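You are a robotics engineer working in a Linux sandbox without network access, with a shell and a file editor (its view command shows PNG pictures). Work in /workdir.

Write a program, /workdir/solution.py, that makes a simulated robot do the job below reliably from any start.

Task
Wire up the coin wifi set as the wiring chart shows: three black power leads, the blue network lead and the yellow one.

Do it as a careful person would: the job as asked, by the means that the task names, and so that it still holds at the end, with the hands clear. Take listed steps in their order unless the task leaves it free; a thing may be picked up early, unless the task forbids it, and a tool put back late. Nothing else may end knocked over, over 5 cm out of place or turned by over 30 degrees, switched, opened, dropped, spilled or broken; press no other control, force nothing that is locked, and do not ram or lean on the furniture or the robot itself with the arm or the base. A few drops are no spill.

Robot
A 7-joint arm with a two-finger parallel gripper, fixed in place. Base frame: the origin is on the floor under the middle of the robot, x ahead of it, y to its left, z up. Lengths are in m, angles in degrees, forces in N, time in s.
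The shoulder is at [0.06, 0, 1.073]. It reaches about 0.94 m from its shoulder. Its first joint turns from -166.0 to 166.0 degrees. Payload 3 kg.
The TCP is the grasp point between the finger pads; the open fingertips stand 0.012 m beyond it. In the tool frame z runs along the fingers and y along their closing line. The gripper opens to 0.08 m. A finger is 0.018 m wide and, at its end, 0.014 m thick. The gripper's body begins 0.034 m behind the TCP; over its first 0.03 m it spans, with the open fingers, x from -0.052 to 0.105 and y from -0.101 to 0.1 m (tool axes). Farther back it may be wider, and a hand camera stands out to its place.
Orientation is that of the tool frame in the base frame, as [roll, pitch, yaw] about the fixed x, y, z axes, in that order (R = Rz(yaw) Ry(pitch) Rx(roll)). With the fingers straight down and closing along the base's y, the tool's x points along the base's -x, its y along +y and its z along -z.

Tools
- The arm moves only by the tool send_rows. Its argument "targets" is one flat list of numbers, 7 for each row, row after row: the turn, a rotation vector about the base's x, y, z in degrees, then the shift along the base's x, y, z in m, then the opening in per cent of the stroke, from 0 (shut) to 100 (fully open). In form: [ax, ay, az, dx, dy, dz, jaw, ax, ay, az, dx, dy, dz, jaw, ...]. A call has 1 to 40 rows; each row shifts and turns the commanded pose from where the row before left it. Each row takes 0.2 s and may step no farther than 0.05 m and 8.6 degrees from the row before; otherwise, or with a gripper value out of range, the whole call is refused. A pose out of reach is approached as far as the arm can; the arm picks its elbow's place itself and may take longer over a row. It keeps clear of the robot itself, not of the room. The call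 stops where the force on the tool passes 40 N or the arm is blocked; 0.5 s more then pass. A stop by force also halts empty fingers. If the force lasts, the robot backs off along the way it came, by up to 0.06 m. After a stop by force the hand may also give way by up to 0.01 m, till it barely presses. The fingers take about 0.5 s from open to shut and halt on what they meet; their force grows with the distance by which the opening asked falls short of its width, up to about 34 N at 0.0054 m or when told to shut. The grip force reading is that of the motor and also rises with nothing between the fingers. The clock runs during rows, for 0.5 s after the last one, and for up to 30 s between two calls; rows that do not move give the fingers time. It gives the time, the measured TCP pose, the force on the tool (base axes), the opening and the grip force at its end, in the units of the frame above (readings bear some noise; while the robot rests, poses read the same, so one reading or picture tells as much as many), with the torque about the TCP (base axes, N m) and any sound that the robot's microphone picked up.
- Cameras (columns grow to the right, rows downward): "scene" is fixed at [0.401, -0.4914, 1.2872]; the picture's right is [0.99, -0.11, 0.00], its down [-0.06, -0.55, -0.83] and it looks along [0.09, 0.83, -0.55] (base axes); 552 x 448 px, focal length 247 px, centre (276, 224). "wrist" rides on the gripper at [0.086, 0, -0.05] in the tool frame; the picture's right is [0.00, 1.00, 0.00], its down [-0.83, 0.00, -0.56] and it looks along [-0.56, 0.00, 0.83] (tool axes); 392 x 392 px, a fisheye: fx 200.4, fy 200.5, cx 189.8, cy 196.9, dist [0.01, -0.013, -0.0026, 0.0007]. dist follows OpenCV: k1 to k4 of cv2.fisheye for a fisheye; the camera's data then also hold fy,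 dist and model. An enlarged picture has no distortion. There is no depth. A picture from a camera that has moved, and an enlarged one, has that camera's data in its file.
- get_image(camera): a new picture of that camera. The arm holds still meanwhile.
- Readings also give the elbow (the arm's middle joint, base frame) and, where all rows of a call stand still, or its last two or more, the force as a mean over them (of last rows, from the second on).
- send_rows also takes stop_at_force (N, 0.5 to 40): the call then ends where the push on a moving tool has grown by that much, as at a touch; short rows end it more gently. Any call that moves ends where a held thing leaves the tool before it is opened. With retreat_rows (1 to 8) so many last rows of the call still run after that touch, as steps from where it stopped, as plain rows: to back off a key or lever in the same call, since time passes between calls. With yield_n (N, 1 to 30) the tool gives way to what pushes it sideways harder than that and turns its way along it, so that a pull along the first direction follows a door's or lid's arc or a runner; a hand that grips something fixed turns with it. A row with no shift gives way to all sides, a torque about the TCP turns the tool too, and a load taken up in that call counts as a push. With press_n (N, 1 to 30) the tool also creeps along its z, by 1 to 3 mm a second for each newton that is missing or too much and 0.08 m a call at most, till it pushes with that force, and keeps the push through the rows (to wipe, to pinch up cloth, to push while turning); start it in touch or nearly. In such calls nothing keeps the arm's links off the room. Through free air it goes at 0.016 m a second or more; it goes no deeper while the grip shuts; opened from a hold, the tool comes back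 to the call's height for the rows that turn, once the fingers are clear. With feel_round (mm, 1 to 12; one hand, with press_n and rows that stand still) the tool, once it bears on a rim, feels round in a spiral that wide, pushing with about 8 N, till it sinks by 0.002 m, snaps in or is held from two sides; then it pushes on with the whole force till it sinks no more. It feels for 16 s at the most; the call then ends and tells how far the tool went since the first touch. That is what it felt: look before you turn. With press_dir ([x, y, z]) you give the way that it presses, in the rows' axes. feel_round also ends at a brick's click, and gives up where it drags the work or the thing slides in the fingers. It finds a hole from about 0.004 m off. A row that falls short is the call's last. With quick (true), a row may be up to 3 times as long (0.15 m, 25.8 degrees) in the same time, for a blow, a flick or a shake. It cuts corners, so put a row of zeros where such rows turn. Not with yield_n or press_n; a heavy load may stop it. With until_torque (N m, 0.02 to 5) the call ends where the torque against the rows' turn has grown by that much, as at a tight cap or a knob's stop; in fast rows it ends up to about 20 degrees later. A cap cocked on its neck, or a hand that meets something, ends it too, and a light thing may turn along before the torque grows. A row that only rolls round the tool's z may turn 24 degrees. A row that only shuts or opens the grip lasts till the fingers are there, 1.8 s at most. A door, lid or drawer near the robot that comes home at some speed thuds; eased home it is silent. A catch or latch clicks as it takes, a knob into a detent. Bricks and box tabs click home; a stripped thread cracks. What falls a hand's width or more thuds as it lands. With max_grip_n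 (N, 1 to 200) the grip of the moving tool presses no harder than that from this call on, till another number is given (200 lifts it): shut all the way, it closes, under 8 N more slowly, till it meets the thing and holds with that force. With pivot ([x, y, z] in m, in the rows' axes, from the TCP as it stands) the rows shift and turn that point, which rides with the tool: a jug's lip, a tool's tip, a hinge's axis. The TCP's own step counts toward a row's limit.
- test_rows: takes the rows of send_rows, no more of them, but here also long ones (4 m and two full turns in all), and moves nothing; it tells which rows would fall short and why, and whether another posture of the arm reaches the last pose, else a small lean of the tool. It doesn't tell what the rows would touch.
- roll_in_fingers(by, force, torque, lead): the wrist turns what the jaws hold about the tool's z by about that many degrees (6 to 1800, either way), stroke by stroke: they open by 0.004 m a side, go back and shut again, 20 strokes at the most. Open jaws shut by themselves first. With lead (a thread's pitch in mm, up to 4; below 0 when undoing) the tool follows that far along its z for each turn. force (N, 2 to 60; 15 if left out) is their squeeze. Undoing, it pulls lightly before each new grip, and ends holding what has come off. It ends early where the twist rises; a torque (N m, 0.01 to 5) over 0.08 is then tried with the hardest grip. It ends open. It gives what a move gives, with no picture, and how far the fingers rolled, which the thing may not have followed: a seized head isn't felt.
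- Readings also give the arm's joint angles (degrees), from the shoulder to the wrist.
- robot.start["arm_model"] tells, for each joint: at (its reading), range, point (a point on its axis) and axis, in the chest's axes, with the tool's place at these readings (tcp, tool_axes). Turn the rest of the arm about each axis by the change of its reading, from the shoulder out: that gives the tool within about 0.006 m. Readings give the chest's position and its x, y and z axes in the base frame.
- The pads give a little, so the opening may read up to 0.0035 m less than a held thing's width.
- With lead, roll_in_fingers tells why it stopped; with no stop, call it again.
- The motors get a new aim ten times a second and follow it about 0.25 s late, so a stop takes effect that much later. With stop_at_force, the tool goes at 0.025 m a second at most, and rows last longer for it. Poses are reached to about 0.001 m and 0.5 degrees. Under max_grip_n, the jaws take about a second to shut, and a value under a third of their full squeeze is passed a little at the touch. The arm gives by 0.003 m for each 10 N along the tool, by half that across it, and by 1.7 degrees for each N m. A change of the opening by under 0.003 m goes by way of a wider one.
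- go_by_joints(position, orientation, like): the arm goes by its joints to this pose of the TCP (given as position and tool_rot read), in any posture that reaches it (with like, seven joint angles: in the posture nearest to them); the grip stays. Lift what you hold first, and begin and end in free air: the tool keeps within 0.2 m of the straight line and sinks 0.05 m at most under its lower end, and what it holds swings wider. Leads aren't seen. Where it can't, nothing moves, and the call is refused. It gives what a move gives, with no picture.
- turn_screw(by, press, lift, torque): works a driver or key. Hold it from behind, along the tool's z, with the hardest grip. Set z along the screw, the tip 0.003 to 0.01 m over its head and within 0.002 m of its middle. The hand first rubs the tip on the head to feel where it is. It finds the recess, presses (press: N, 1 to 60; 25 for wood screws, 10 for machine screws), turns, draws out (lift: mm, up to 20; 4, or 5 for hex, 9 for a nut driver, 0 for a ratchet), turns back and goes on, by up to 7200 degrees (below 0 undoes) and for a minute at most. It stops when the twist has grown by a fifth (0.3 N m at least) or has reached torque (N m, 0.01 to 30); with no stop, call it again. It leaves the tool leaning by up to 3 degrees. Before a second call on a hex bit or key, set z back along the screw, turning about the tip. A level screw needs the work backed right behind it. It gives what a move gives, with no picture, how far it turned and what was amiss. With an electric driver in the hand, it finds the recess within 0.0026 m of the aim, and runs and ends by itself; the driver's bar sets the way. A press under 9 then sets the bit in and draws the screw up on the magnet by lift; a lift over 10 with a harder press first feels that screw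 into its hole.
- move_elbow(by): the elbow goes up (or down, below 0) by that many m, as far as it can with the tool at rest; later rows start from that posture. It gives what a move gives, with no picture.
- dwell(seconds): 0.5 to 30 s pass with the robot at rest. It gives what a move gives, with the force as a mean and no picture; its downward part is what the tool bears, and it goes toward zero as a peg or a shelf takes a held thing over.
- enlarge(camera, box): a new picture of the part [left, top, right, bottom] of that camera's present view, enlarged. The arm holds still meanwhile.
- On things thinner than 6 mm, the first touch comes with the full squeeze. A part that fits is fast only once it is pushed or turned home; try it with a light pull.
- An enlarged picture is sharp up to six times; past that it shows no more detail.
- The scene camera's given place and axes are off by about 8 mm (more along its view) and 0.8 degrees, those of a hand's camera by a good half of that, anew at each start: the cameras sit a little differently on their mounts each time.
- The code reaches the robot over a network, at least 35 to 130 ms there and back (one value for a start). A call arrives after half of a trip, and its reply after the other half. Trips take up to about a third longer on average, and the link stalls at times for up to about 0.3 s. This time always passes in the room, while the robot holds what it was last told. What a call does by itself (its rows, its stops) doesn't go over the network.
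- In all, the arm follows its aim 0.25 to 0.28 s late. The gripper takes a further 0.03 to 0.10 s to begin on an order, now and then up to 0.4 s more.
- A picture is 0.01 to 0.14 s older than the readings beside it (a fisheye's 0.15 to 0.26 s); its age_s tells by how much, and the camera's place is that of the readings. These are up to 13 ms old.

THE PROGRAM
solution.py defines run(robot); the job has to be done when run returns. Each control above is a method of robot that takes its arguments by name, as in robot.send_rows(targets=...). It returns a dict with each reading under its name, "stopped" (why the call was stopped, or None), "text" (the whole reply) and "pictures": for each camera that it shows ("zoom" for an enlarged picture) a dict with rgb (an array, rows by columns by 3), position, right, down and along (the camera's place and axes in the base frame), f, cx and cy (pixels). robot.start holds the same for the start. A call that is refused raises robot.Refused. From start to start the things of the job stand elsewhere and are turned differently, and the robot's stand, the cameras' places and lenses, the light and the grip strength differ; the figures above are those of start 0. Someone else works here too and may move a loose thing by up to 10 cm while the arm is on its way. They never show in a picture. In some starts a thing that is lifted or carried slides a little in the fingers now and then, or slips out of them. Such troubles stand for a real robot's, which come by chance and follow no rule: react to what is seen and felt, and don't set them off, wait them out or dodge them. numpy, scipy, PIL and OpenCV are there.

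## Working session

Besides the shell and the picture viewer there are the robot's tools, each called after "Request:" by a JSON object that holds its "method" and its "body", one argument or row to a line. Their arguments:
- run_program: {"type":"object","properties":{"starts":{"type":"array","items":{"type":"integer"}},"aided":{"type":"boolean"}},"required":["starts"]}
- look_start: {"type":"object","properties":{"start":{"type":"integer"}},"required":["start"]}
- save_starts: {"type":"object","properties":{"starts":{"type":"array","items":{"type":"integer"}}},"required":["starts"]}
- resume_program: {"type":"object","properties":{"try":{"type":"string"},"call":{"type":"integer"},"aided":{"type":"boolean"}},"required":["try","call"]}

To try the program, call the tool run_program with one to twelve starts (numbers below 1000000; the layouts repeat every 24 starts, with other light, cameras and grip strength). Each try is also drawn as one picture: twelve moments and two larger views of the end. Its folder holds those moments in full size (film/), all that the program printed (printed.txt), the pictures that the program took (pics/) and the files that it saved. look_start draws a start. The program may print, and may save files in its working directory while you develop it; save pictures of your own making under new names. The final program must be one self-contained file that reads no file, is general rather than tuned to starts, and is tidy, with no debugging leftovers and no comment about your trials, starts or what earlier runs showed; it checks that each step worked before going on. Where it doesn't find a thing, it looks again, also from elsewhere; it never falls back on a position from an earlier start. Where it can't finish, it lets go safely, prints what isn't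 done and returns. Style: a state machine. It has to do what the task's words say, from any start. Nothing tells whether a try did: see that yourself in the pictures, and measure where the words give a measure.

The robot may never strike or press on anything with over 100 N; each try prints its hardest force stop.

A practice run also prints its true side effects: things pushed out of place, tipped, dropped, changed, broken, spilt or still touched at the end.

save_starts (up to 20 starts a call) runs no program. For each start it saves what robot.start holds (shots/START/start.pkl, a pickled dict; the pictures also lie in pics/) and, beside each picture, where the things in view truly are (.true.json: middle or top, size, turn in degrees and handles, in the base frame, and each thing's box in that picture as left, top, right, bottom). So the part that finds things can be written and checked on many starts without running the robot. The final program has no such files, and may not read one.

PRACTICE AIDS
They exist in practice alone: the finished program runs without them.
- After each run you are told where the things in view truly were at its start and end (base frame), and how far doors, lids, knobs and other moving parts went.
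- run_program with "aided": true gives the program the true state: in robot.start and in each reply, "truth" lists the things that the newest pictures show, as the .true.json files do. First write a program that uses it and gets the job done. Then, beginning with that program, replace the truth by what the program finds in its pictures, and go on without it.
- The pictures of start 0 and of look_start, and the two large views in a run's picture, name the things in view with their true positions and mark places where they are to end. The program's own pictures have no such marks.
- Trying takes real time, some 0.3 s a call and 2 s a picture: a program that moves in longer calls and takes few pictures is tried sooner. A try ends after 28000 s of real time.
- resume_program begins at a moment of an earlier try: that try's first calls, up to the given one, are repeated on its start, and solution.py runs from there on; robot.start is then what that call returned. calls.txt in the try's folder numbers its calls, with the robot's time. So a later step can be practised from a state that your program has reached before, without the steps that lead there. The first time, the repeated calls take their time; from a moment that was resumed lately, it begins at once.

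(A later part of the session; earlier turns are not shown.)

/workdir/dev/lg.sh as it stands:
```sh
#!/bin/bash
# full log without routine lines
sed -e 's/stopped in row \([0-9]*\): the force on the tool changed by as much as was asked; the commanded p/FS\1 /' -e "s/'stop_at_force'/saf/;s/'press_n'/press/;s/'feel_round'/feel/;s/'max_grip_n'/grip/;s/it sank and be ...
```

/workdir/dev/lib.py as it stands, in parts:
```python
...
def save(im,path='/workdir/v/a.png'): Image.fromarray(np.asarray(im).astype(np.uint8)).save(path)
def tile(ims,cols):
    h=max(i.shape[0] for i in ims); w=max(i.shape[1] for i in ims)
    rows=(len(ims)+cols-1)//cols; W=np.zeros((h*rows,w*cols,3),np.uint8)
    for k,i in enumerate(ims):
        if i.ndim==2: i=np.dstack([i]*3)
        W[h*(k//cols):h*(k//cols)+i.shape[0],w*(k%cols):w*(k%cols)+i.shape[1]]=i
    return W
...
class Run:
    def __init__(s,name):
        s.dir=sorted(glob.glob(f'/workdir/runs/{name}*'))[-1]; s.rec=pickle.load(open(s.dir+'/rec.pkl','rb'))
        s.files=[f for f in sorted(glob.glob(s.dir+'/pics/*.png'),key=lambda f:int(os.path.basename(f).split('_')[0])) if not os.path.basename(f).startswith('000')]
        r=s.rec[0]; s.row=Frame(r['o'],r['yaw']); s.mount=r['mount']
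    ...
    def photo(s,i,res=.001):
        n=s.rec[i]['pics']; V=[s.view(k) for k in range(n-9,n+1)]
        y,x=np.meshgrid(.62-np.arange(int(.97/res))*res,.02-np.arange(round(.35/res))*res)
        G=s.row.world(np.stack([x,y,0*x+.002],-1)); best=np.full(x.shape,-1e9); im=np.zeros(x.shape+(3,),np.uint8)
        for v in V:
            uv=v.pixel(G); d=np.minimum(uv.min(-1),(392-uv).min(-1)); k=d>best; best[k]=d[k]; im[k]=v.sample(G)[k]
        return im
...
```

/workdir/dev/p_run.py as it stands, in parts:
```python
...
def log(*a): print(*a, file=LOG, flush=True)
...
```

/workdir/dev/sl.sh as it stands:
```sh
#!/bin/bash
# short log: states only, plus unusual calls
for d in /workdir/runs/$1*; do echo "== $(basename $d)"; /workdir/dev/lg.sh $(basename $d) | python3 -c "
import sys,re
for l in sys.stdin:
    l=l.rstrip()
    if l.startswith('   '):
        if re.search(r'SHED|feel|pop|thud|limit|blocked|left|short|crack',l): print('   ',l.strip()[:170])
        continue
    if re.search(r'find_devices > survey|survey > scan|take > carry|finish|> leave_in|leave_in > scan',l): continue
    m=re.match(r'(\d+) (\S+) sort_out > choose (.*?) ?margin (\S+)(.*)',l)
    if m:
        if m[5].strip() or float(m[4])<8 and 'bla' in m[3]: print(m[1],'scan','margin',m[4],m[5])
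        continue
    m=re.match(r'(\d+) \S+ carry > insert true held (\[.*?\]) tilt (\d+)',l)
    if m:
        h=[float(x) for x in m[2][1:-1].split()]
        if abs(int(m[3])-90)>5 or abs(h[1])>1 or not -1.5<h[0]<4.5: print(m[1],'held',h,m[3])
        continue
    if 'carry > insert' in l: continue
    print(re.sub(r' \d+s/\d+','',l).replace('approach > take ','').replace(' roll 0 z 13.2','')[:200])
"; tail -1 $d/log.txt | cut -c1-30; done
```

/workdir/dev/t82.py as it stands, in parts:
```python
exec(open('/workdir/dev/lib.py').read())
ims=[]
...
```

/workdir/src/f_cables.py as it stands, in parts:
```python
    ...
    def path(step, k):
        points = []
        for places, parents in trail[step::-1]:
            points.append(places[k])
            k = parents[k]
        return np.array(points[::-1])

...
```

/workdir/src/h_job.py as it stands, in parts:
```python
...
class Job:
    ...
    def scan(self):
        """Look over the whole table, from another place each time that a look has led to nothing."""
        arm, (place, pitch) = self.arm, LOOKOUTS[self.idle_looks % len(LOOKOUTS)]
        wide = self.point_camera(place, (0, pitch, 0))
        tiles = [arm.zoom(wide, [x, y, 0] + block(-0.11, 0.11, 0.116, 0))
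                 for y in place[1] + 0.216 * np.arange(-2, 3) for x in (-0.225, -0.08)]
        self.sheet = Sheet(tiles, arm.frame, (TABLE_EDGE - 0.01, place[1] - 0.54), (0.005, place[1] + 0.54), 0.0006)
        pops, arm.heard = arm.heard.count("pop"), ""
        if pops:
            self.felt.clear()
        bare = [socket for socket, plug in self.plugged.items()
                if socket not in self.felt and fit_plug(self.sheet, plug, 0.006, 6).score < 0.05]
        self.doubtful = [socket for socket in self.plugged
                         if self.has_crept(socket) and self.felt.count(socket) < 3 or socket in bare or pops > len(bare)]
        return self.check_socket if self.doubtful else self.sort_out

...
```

```bash
cd /workdir && for r in 047_start113 047_start89; do dev/sl.sh $r | cut -c1-150 | grep -v SHED | head -30; done; grep -n "force\|stop" runs/047_start154/log.txt | grep -i "40 N\|passed\|limit" | head
```

```text
== 047_start113
57 pinch > shift bla(-92,232,-66|0.67) s 87 at [-136.8  335.3] gap 0.0037
63 shift > scan to bla(-180,300,-84|-1.54) at [-191.1  410. ]
80 bla(-192,295,-79|0.81) -> hub 5 V cost 0.7  roll 0 z 13.6
90 take > hoist gap 0.011 held [ 1.9  0.  -7.1]
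98 hoist > carry landing bla(-160,-170,-93|-4.39)
129 bla(-214,246,-73|0.79) -> modem 9 V cost 0.7  PITCH 13 roll 0 z 15.3
146 held [4.6, -0.6, -11.0] 90
169 bla(-254,245,-82|0.76) -> hub 9 V cost 0.0  roll 0 z 13.6
205 bla(-255,-78,-114|0.74) -> timer 5 V cost 0.0  roll 0 z 13.6
245 bla(-199,50,110|0.83) -> aerial 24 V cost 0.3  roll 0 z 13.6
262 held [6.8, 0.1, -9.0] 90
    264 send {press: 18, feel: 4} [ -18.4 -232.3   33. ] F [-0.8  1.5  0.6] 0.0109 stopped in row 10: sank  snap
295 pinch > shift bla(-161,55,124|0.60) s 18 at [-135.9   16.8] gap 0.0036
301 shift > scan to bla(-220,20,129|-0.28) at [-194.1  -12.3]
315 scan margin 16.6  SIDE [[-81.1, 44.3], [-47.2, 42.8]]
319 bla(-219,17,130|0.79) -> hub 24 V cost 0.0  roll 0 z 13.6
358 scan margin 16.6  SIDE [[-79.0, 56.3], [-47.2, 41.4]]
362 blu(-135,139,-113|1.04) -> modem LAN cost 0.6  PITCH 5 roll 0 z 14.3
    385 send {press: 18, feel: 4} [-13.9 391.   34.3] F [-1.1  0.  -0.4] 0.0143 stopped in row 9: sank i snap
404 scan margin 16.6  SIDE [[-78.3, 57.0], [-47.2, 41.4]]
408 blu(-171,154,-108|0.99) -> timer NET IN cost 3.9  roll 0 z 16.6
427 held [3.5, 0.1, -13.1] 98
    429 send {press: 18, feel: 4} [-12.7   0.7  40.2] F [-0.5 -0.4  1.6] 0.0139 stopped in row 10: sank  snap
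447 scan margin 16.6  SIDE [[-74.8, 56.3], [-47.9, 40.7]]
447 choose > scan
460 scan margin 16.6  SIDE [[-74.8, 56.3], [-47.9, 40.7]]
460 choose > scan
473 scan > check_socket ['timer NET IN']
    483 send {press: 18, feel: 4} [-18.1   0.7  33.6] F [-0.2 -1.1  0.3] 0.0142 stopped in row 10: sank
== 047_start89
56 pinch > shift bla(-91,231,-66|0.65) s 84 at [-136.   332.8] gap 0.0035
62 shift > scan to bla(-180,300,-84|-1.55) at [-191.7  408.9]
79 bla(-193,295,-79|0.74) -> hub 5 V cost 1.0  roll 0 z 13.8
89 take > hoist gap 0.0108 held [-1.9  0.  -8.9]
97 hoist > carry landing bla(-160,-170,-93|-4.50)
104 held [-1.7, -0.3, -9.5] 93
127 bla(-215,246,-69|0.73) -> modem 9 V cost 0.7  PITCH 13 roll 0 z 15.3
144 held [5.0, -0.5, -9.0] 90
167 bla(-253,246,-84|0.73) -> hub 9 V cost 0.0  roll 0 z 13.6
209 yel(-100,45,77|1.02) -> None cost 1.5  roll -4 z 15.5
224 take > lay_down gap 0.0141 held [ 2.1  0.  -9.4]
229 lay_down > scan to yel(-240,30,120|-1.95) at [-241.4   30.9]
246 bla(-193,-105,-102|0.67) -> timer 5 V cost 2.2  roll 0 z 16.6
287 scan margin 15.0  SIDE [[-205.4, 59.2]]
299 pinch > shift bla(-160,58,121|0.55) s 45 at [-124.5   -6.2] gap 0.0035
305 shift > scan to bla(-230,10,134|-0.36) at [-182.4  -40.2]
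322 bla(-234,13,133|0.73) -> aerial 24 V cost 0.0  roll 0 z 13.6
339 held [4.7, 0.4, -8.2] 90
    341 send {press: 18, feel: 4} [ -18.2 -231.8   34.2] F [-0.9 -0.6  0.2] 0.0106 stopped in row 10: sank  snap
363 pinch > choose bla(-162,47,97|0.44) s 24 at [-154.5   -3.5] gap 0.0144
376 pinch > shift bla(-162,47,97|0.44) s 165 at [-112.6 -136.8] gap 0.0036
384 shift > scan to bla(-230,30,113|-0.26) at [-156.4 -144. ]
402 bla(-214,22,100|0.72) -> hub 24 V cost 0.0  roll 0 z 13.6
420 held [4.9, 0.1, -7.3] 91
443 blu(-170,152,-113|1.00) -> modem LAN cost 1.5  PITCH 5 roll 0 z 14.3
491 blu(-133,137,-96|0.96) -> timer NET IN cost 0.0  roll 0 z 13.6
    521 send {press: 18, feel: 4} [-14.8   1.   36.9] F [-0.8  0.4 -0.1] 0.0141 stopped in row 10: sank  snap
543 yel(-171,107,112|0.94) -> timer NET OUT cost 0.2  roll 0 z 13.6
558 take > hoist gap 0.0142 held [-0.8  0.  -6.8]
219:       601 send {} [-13.5 228.9  57.4] F [-0.3  1.3  3.3] 0.0195 stopped in row 4: the force on the tool passed its limit at 41 N (the readings are from af 
570:       1421 send {} [-155.   -39.8   94.4] F [ 7.4 -1.3 -3.1] 0.0114 stopped in row 14: the force on the tool passed its limit at 46 N (the readings are from a pop
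```

View /workdir/v/a.png

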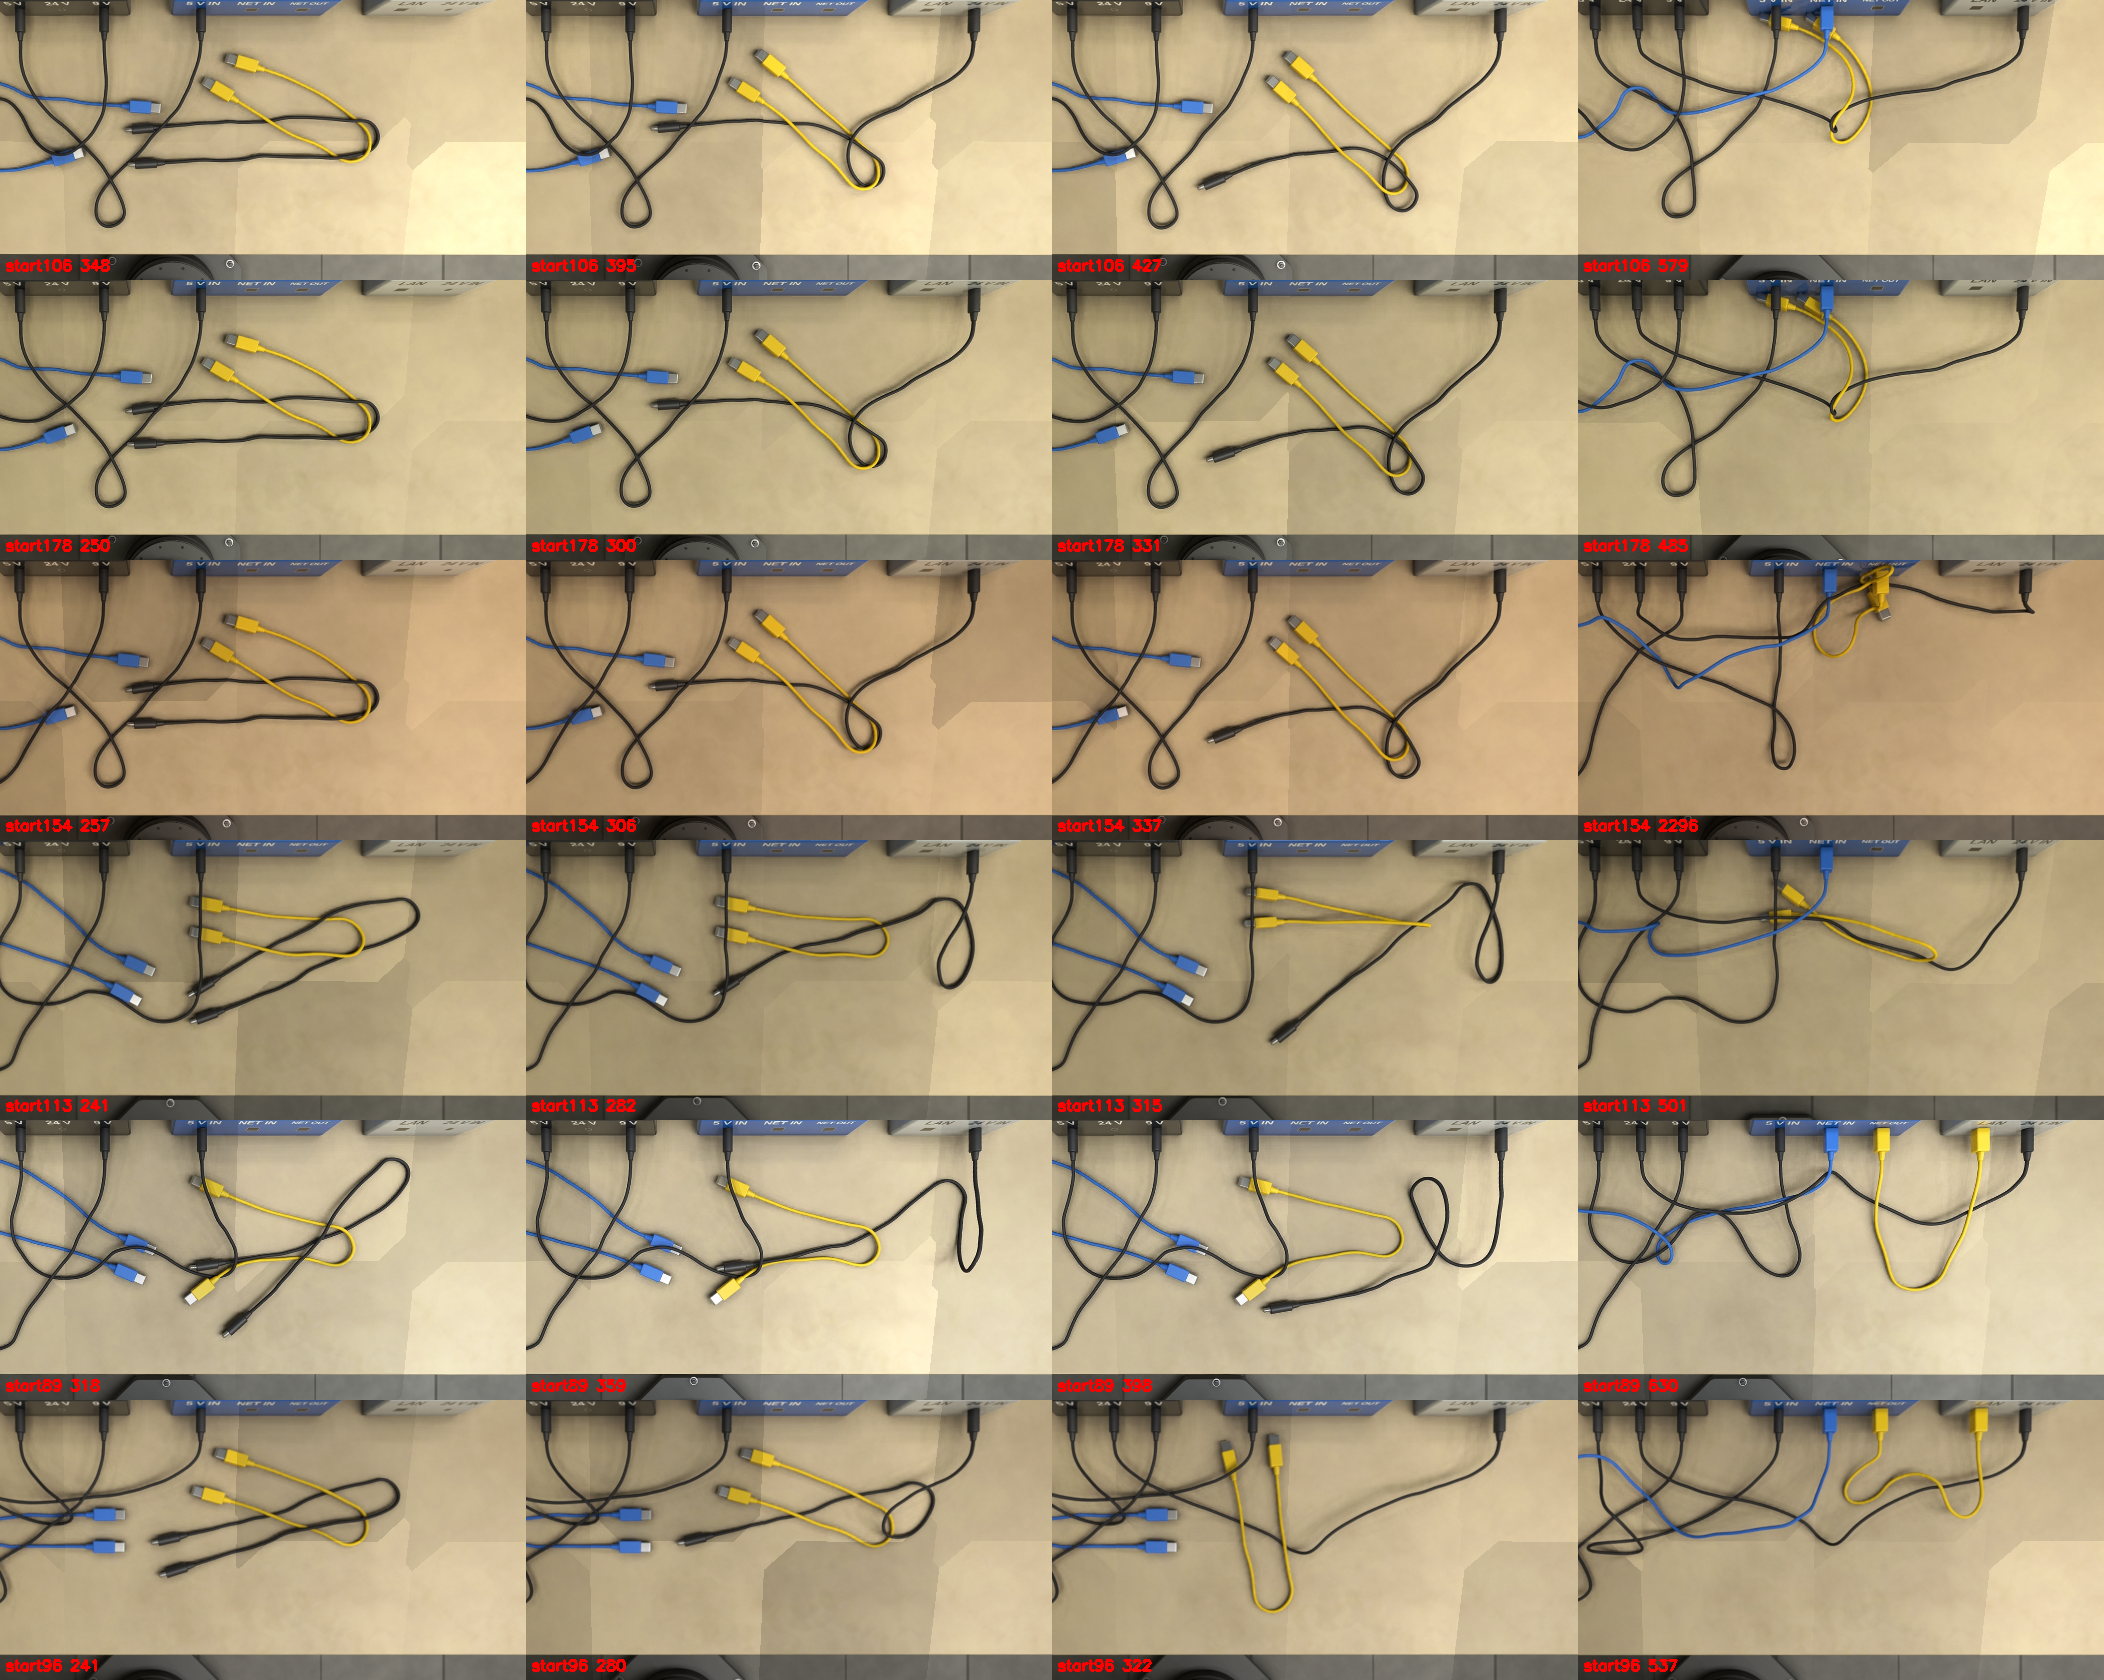

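```bash
cd /workdir && cat > dev/t83.py <<'E'
exec(open('/workdir/dev/lib.py').read())
import re
ims=[]
for d in sorted(glob.glob('/workdir/runs/03[0-5]_*')+glob.glob('/workdir/runs/04[4-7]_*')):
    if not os.path.exists(d+'/rec.pkl'): continue
    L=open(d+'/log.txt').read().split('\n'); r=None
    for i,l in enumerate(L):
        if re.search(r'hoist > .* landing yel',l) or re.search(r'hoist > lay_down landing None',l):
            n=int(l.split()[0]); prev=[x for x in L[:i] if not x.startswith(' ')][-1]
            if n-int(prev.split()[0])<6: continue
            nx=next((x for x in L[i:] if 'sort_out' in x and 'scan >' not in x),'')
            print(os.path.basename(d),re.sub(r' \d+s/\d+','',l)[:70],'|',re.findall(r'yel\(.*?\)',nx),'SIDE' in nx)
            if 'lay_down' in l and nx:
                r=r or Run(os.path.basename(d)); k=[x['call'] for x in r.rec].index(int(nx.split()[0]))
                im=r.photo(k,.002).copy(); cv2.putText(im,os.path.basename(d)+' '+str(n),(5,165),0,.5,(255,0,0),2); ims.append(im)
save(tile(ims,3))
E
python3 dev/t83.py; grep -n "TABLE_EDGE =\|^SHOULDER\|^PLUG_Z" src/*.py; cat src/c_arm.py | sed -n 1,130p
```

```text
032_start24 486 hoist > carry landing yel(-130,-310,-88|-1.22) | ['yel(-137,-279,-98|0.75)'] True
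032_start27 509 hoist > carry landing yel(-130,-310,-88|-1.22) | ['yel(-140,-274,-64|0.77)'] False
032_start28 451 hoist > carry landing yel(-130,-310,-88|-1.22) | ['yel(-136,-277,-53|0.75)'] False
032_start31 499 hoist > carry landing yel(-130,-310,-88|-1.22) | ['yel(-84,-104,-5|0.86)'] False
032_start35 544 hoist > carry landing yel(-130,-310,-88|-1.22) | ['yel(-142,-276,-67|0.82)'] False
032_start42 452 hoist > carry landing yel(-170,110,96|-1.12) | ['yel(-192,78,115|0.94)'] False
032_start46 422 hoist > carry landing yel(-130,-310,-88|-1.22) | ['yel(-126,-264,-49|0.84)'] True
035_start48 449 hoist > carry landing yel(-130,-310,-88|-1.22) | ['yel(-139,-264,-101|0.92)'] False
035_start49 607 hoist > carry landing yel(-130,-310,-88|-1.22) | ['yel(-69,-160,-70|0.93)'] False
035_start51 466 hoist > carry landing yel(-130,-310,-88|-1.22) | ['yel(-139,-273,-63|0.80)'] False
035_start52 491 hoist > carry landing yel(-130,-310,-88|-1.22) | ['yel(-126,-276,-53|0.90)'] False
035_start53 458 hoist > carry landing yel(-130,-310,-88|-1.22) | ['yel(-138,-276,-58|0.79)'] False
035_start54 523 hoist > carry landing yel(-130,-310,-88|-1.22) | ['yel(-137,-275,-52|0.90)'] False
035_start55 447 hoist > carry landing yel(-130,-310,-88|-1.22) | ['yel(-120,-174,-44|0.92)'] False
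035_start56 643 hoist > carry landing yel(-130,-310,-88|-1.22) | ['yel(-114,-257,-95|0.85)'] False
035_start58 602 hoist > carry landing yel(-130,-310,-88|-1.22) | ['yel(-136,-173,-136|0.97)'] False
035_start59 468 hoist > carry landing yel(-130,-310,-88|-1.22) | ['yel(-139,-269,-62|0.82)'] False
044_start61 510 hoist > carry landing yel(-130,-310,-88|-1.22) | ['yel(-153,-236,-78|0.93)'] False
044_start62 430 hoist > carry landing yel(-170,110,96|-1.12) | ['yel(-192,79,112|1.01)'] False
044_start63 667 hoist > carry landing yel(-220,130,105|-1.75) | ['yel(-178,-32,110|0.91)'] False
044_start64 423 hoist > carry landing yel(-130,-310,-88|-1.22) | ['yel(-135,-278,-55|0.88)'] False
044_start65 537 hoist > carry landing yel(-150,110,92|-1.01) | ['yel(-97,1,37|0.58)'] False
044_start65 585 hoist > carry landing yel(-150,120,92|-1.00) | ['yel(-90,-5,25|0.65)'] True
044_start66 760 hoist > carry landing yel(-160,120,94|-1.07) | ['yel(-184,85,109|0.98)'] False
044_start67 586 hoist > carry landing yel(-130,-310,-88|-1.22) | ['yel(-138,-270,-57|0.91)'] False
044_start68 399 hoist > carry landing yel(-130,-310,-88|-1.22) | ['yel(-137,-285,-172|0.93)'] False
045_start56 528 hoist > carry landing yel(-160,110,94|-1.07) | ['yel(-92,103,39|0.91)'] False
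045_start56 568 hoist > carry landing yel(-180,110,98|-1.18) | ['yel(-162,69,46|0.93)'] False
045_start57 688 hoist > carry landing yel(-130,-310,-88|-1.22) | ['yel(-138,-268,-53|0.76)'] False
045_start66 609 hoist > carry landing yel(-160,130,94|-1.21) | ['yel(-169,93,101|0.93)'] False
045_start71 476 hoist > carry landing yel(-130,-310,-88|-1.22) | ['yel(-128,-140,-84|0.84)'] False
045_start72 433 hoist > carry landing yel(-130,-310,-88|-1.22) | ['yel(-160,-285,-110|0.71)'] False
045_start75 514 hoist > carry landing yel(-200,100,102|-1.40) | ['yel(-183,23,105|0.80)'] True
045_start76 546 hoist > carry landing yel(-130,-310,-88|-1.22) | ['yel(-127,-272,-95|0.87)'] False
045_start77 511 hoist > carry landing yel(-130,-310,-88|-1.22) | ['yel(-138,-274,-55|0.87)'] False
046_start57 649 hoist > carry landing yel(-130,-310,-88|-1.22) | ['yel(-136,-268,-54|0.78)'] False
046_start79 458 hoist > carry landing yel(-130,-310,-88|-1.22) | ['yel(-138,-217,-82|0.88)'] False
046_start80 449 hoist > carry landing yel(-130,-310,-88|-1.22) | ['yel(-97,-230,170|0.89)'] False
046_start83 438 hoist > carry landing yel(-130,-310,-88|-1.22) | ['yel(-120,-213,-41|0.91)'] False
046_start84 533 hoist > carry landing yel(-130,-310,-88|-1.22) | ['yel(-133,-274,-56|0.88)'] False
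046_start85 558 hoist > carry landing yel(-130,-310,-88|-1.22) | ['yel(-136,-199,-92|0.84)'] False
046_start86 436 hoist > carry landing yel(-130,-310,-88|-1.22) | ['yel(-142,-275,-66|0.81)'] False
046_start87 559 hoist > carry landing yel(-220,120,105|-1.63) | ['yel(-198,-22,131|0.90)'] False
046_start88 422 hoist > carry landing yel(-130,-310,-88|-1.22) | ['yel(-131,-279,-54|0.87)'] False
047_start120 507 hoist > carry landing yel(-130,-310,-88|-1.22) | ['yel(-138,-271,-98|0.82)'] True
047_start130 638 hoist > lay_down landing yel(-130,-310,-88|-1.22) | ['yel(-156,-214,-86|0.95)', 'yel(-198,-49,68|0.61)'] False
047_start130 758 hoist > carry landing yel(-210,200,101|-2.58) | ['yel(-222,125,153|0.89)'] True
047_start137 565 hoist > carry landing yel(-130,-310,-88|-1.22) | ['yel(-141,-275,-64|0.92)'] False
047_start154 1278 hoist > carry landing yel(-130,-310,-88|-1.22) | ['yel(-141,-33,-16|0.56)'] True
047_start154 1349 hoist > carry landing yel(-130,-310,-88|-1.22) | ['yel(-146,-38,-21|0.56)'] True
047_start154 1650 hoist > carry landing yel(-130,-310,-88|-1.22) | ['yel(-26,-52,-175|0.54)'] False
047_start89 565 hoist > carry landing yel(-130,-310,-88|-1.22) | ['yel(-137,-280,-58|0.85)'] False
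047_start90 475 hoist > carry landing yel(-130,-310,-88|-1.22) | ['yel(-140,-271,-66|0.91)'] False
047_start91 456 hoist > carry landing yel(-130,-310,-88|-1.22) | ['yel(-135,-272,-56|0.88)'] False
047_start96 469 hoist > carry landing yel(-130,-310,-88|-1.22) | ['yel(-161,-279,-112|0.93)'] False
src/c_arm.py:6:SHOULDER = np.array([0.06, 0.0, 1.073])
src/e_sheet.py:5:TABLE_EDGE = -0.30      # the table's front edge in the row frame


# ---------------------------------------------------------------- the arm

CAMERA = np.array([0.086, 0.0, -0.05])      # in the tool frame
SHOULDER = np.array([0.06, 0.0, 1.073])
WRIST = 0.207, 0.088                        # from the TCP back along the fingers, and from there towards the shoulder
SPAN = 0.706                                # from the shoulder to the wrist, with the elbow still a little bent
STROKE = 0.08


class Arm:
    """Moves the hand to poses given as a place and (yaw, pitch, roll) in its frame, and takes pictures."""

    def __init__(self, robot):
        self.robot, self.mount, self.opening, self.heard = robot, np.zeros(6), STROKE, ""
        self.frame, self.angles = Frame(np.zeros(3), 0), np.zeros(3)
        self.note(robot.start)

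    def note(self, reply):
        self.reply, self.gap, self.stopped = reply, reply["finger_gap"], reply.get("stopped")
        self.heard += str(reply.get("heard", ""))
        self.work_in(self.frame)

    def work_in(self, frame):
        self.frame, self.p = frame, frame.local(self.reply["position"])
        self.R = frame.R.T @ Rot.from_euler("xyz", self.reply["tool_rot"], degrees=True).as_matrix()
        self.force = np.array(self.reply.get("mean force", self.reply["contact_force"])) @ frame.R
        yaw, roll, pitch = Rot.from_matrix(self.R @ np.diag([-1.0, 1.0, -1.0])).as_euler("ZXY", degrees=True)
        self.angles = np.array([self.angles[0] + wrap(yaw - self.angles[0]), -pitch, roll])

    def wrist_middle(self, p):
        """The yaw in the middle of those that the hand can take at p."""
        return bearing(self.frame.world([p[0], p[1], 0]) - SHOULDER) + 33 - self.frame.yaw

    def wrist_yaw(self, p, yaw):
        """The turn count of yaw that lies within the wrist's range at p."""
        return self.wrist_middle(p) + wrap(yaw - self.wrist_middle(p))

    def strain(self, p, yaw):
        """From 0 to 1: how near yaw is to the end of the wrist's range at p."""
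        return ramp(abs(wrap(yaw - self.wrist_middle(p))), 150, 180)

    def reaches(self, p, angles, more=0.0):
        along = hand_axes(*angles)[:, 2]
        out = p - WRIST[0] * along - self.frame.local(SHOULDER)
        return np.linalg.norm(out - WRIST[1] * unit(out - (out @ along) * along)) < SPAN + more

    def relax(self):
        """Bring the elbow and wrist back, in free air, if a far turn of the hand has swung them aside."""
        if abs(self.reply["joint angles"][2]) > 20 or abs(self.reply["joint angles"][4]) > 90:
            way = bearing(self.frame.world(self.p) - SHOULDER)
            like = [way, 0, 0, 100, 0, 100, wrap(way - self.angles[0] - self.frame.yaw)]
            try:
                self.note(self.robot.go_by_joints(position=self.reply["position"], orientation=self.reply["tool_rot"], like=like))
            except self.robot.Refused:
                pass

    def rows(self, stops, step=0.035, spin=7.5):
        """Rows that lead through the stops, each a place and its angles, without ever stretching the arm out."""
        p, angles, out = self.p, self.angles, []
        for q, b in stops:
            q, b = np.array(q, float), angles if b is None else np.array(b, float)
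            while not self.reaches(q, b, 0.009):
                q += 0.002 * unit(self.frame.local(SHOULDER) - q)
            n = int(np.ceil(max(np.linalg.norm(q - p) / step, np.linalg.norm(b - angles) / spin, 1)))
            axes = [hand_axes(*a) for a in np.linspace(angles, b, n + 1)]
            out += [np.r_[Rot.from_matrix(R1 @ R0.T).as_rotvec(degrees=True), (q - p) / n]
                    for R0, R1 in zip(axes, axes[1:])]
            p, angles = q, b
        return out

    def targets(self, rows):
        rows = (np.reshape(rows, (-1, 2, 3)) @ self.frame.R.T).reshape(-1, 6)
        return np.c_[rows, np.full(len(rows), self.opening * 100 / STROKE)]

    def can_follow(self, stops):
        """Whether the joints allow this way from where the hand is."""
        return "would fall short" not in self.robot.test_rows(targets=self.targets(self.rows(stops, 0.1, 15)).ravel().tolist())

    def send(self, rows, **options):
        """Run rows; False if they were stopped or fell short."""
        rows = self.targets(rows)
        for k in range(0, len(rows), 20):
            aim = self.p + rows[k:k + 20, 3:6].sum(0) @ self.frame.R
            self.note(self.robot.send_rows(targets=rows[k:k + 20].ravel().tolist(), **options))
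            if self.stopped or np.linalg.norm(aim - self.p) > 0.015:
                return False
        return True

    def move(self, p, angles=None, step=0.035, spin=7.5, **options):
        return self.send(self.rows([(p, angles)], step, spin), **options)

    def settle(self, p, angles, tolerance=0.0005):
        """Take out what is left of the error after a move."""
        for _ in range(4):
            if np.linalg.norm(p - self.p) < tolerance and abs(angles - self.angles).max() < 0.6:
                break
            if not self.move(p, angles, step=0.004):
                return False
        return True

    def press(self, way, force, rows, **options):
        """Creep along way until the hand pushes with that force."""
        return self.send(np.zeros((rows, 6)), press_n=force, press_dir=(self.frame.R @ way).tolist(), **options)

    def grip(self, opening, force=200):
        self.opening = opening
        self.send(np.zeros((2, 6)), max_grip_n=force)

    def rest(self, seconds=0.5):
        self.note(self.robot.dwell(seconds=seconds))

    def look(self):
        self.rest()
        return View(self.robot.get_image(camera="wrist")["pictures"]["wrist"], self.mount)

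    def zoom(self, wide, points):
        """An enlarged picture of the smallest square of the wide view that holds the points."""
        def window(rays):
            q = unit(rays).reshape(-1, 3) @ wide.R
            q = q[:, :2] / np.maximum(q[:, 2:], 0.2)
            return np.r_[(q.min(0) + q.max(0)) / 2, np.ptp(q, axis=0).max()]

        points, corners = self.frame.world(points), np.array([[-1, -1], [1, -1], [-1, 1], [1, 1]])
        wanted, middle = window(points - wide.p), wide.pixel(points).reshape(-1, 2).mean(0)
        q = least_squares(lambda q: window(wide.ray(q[:2] + q[2] * corners)) - wanted, np.r_[middle, 15]).x
        size = np.array(wide.rgb.shape[1::-1])
        box = np.round(q[:2].clip(10, size - 10) + max(q[2], 10) * corners[[0, 3]]).clip(0, size)
        return View(self.robot.enlarge(camera="wrist", box=box.astype(int).ravel().tolist())["pictures"]["zoom"], self.mount)
```

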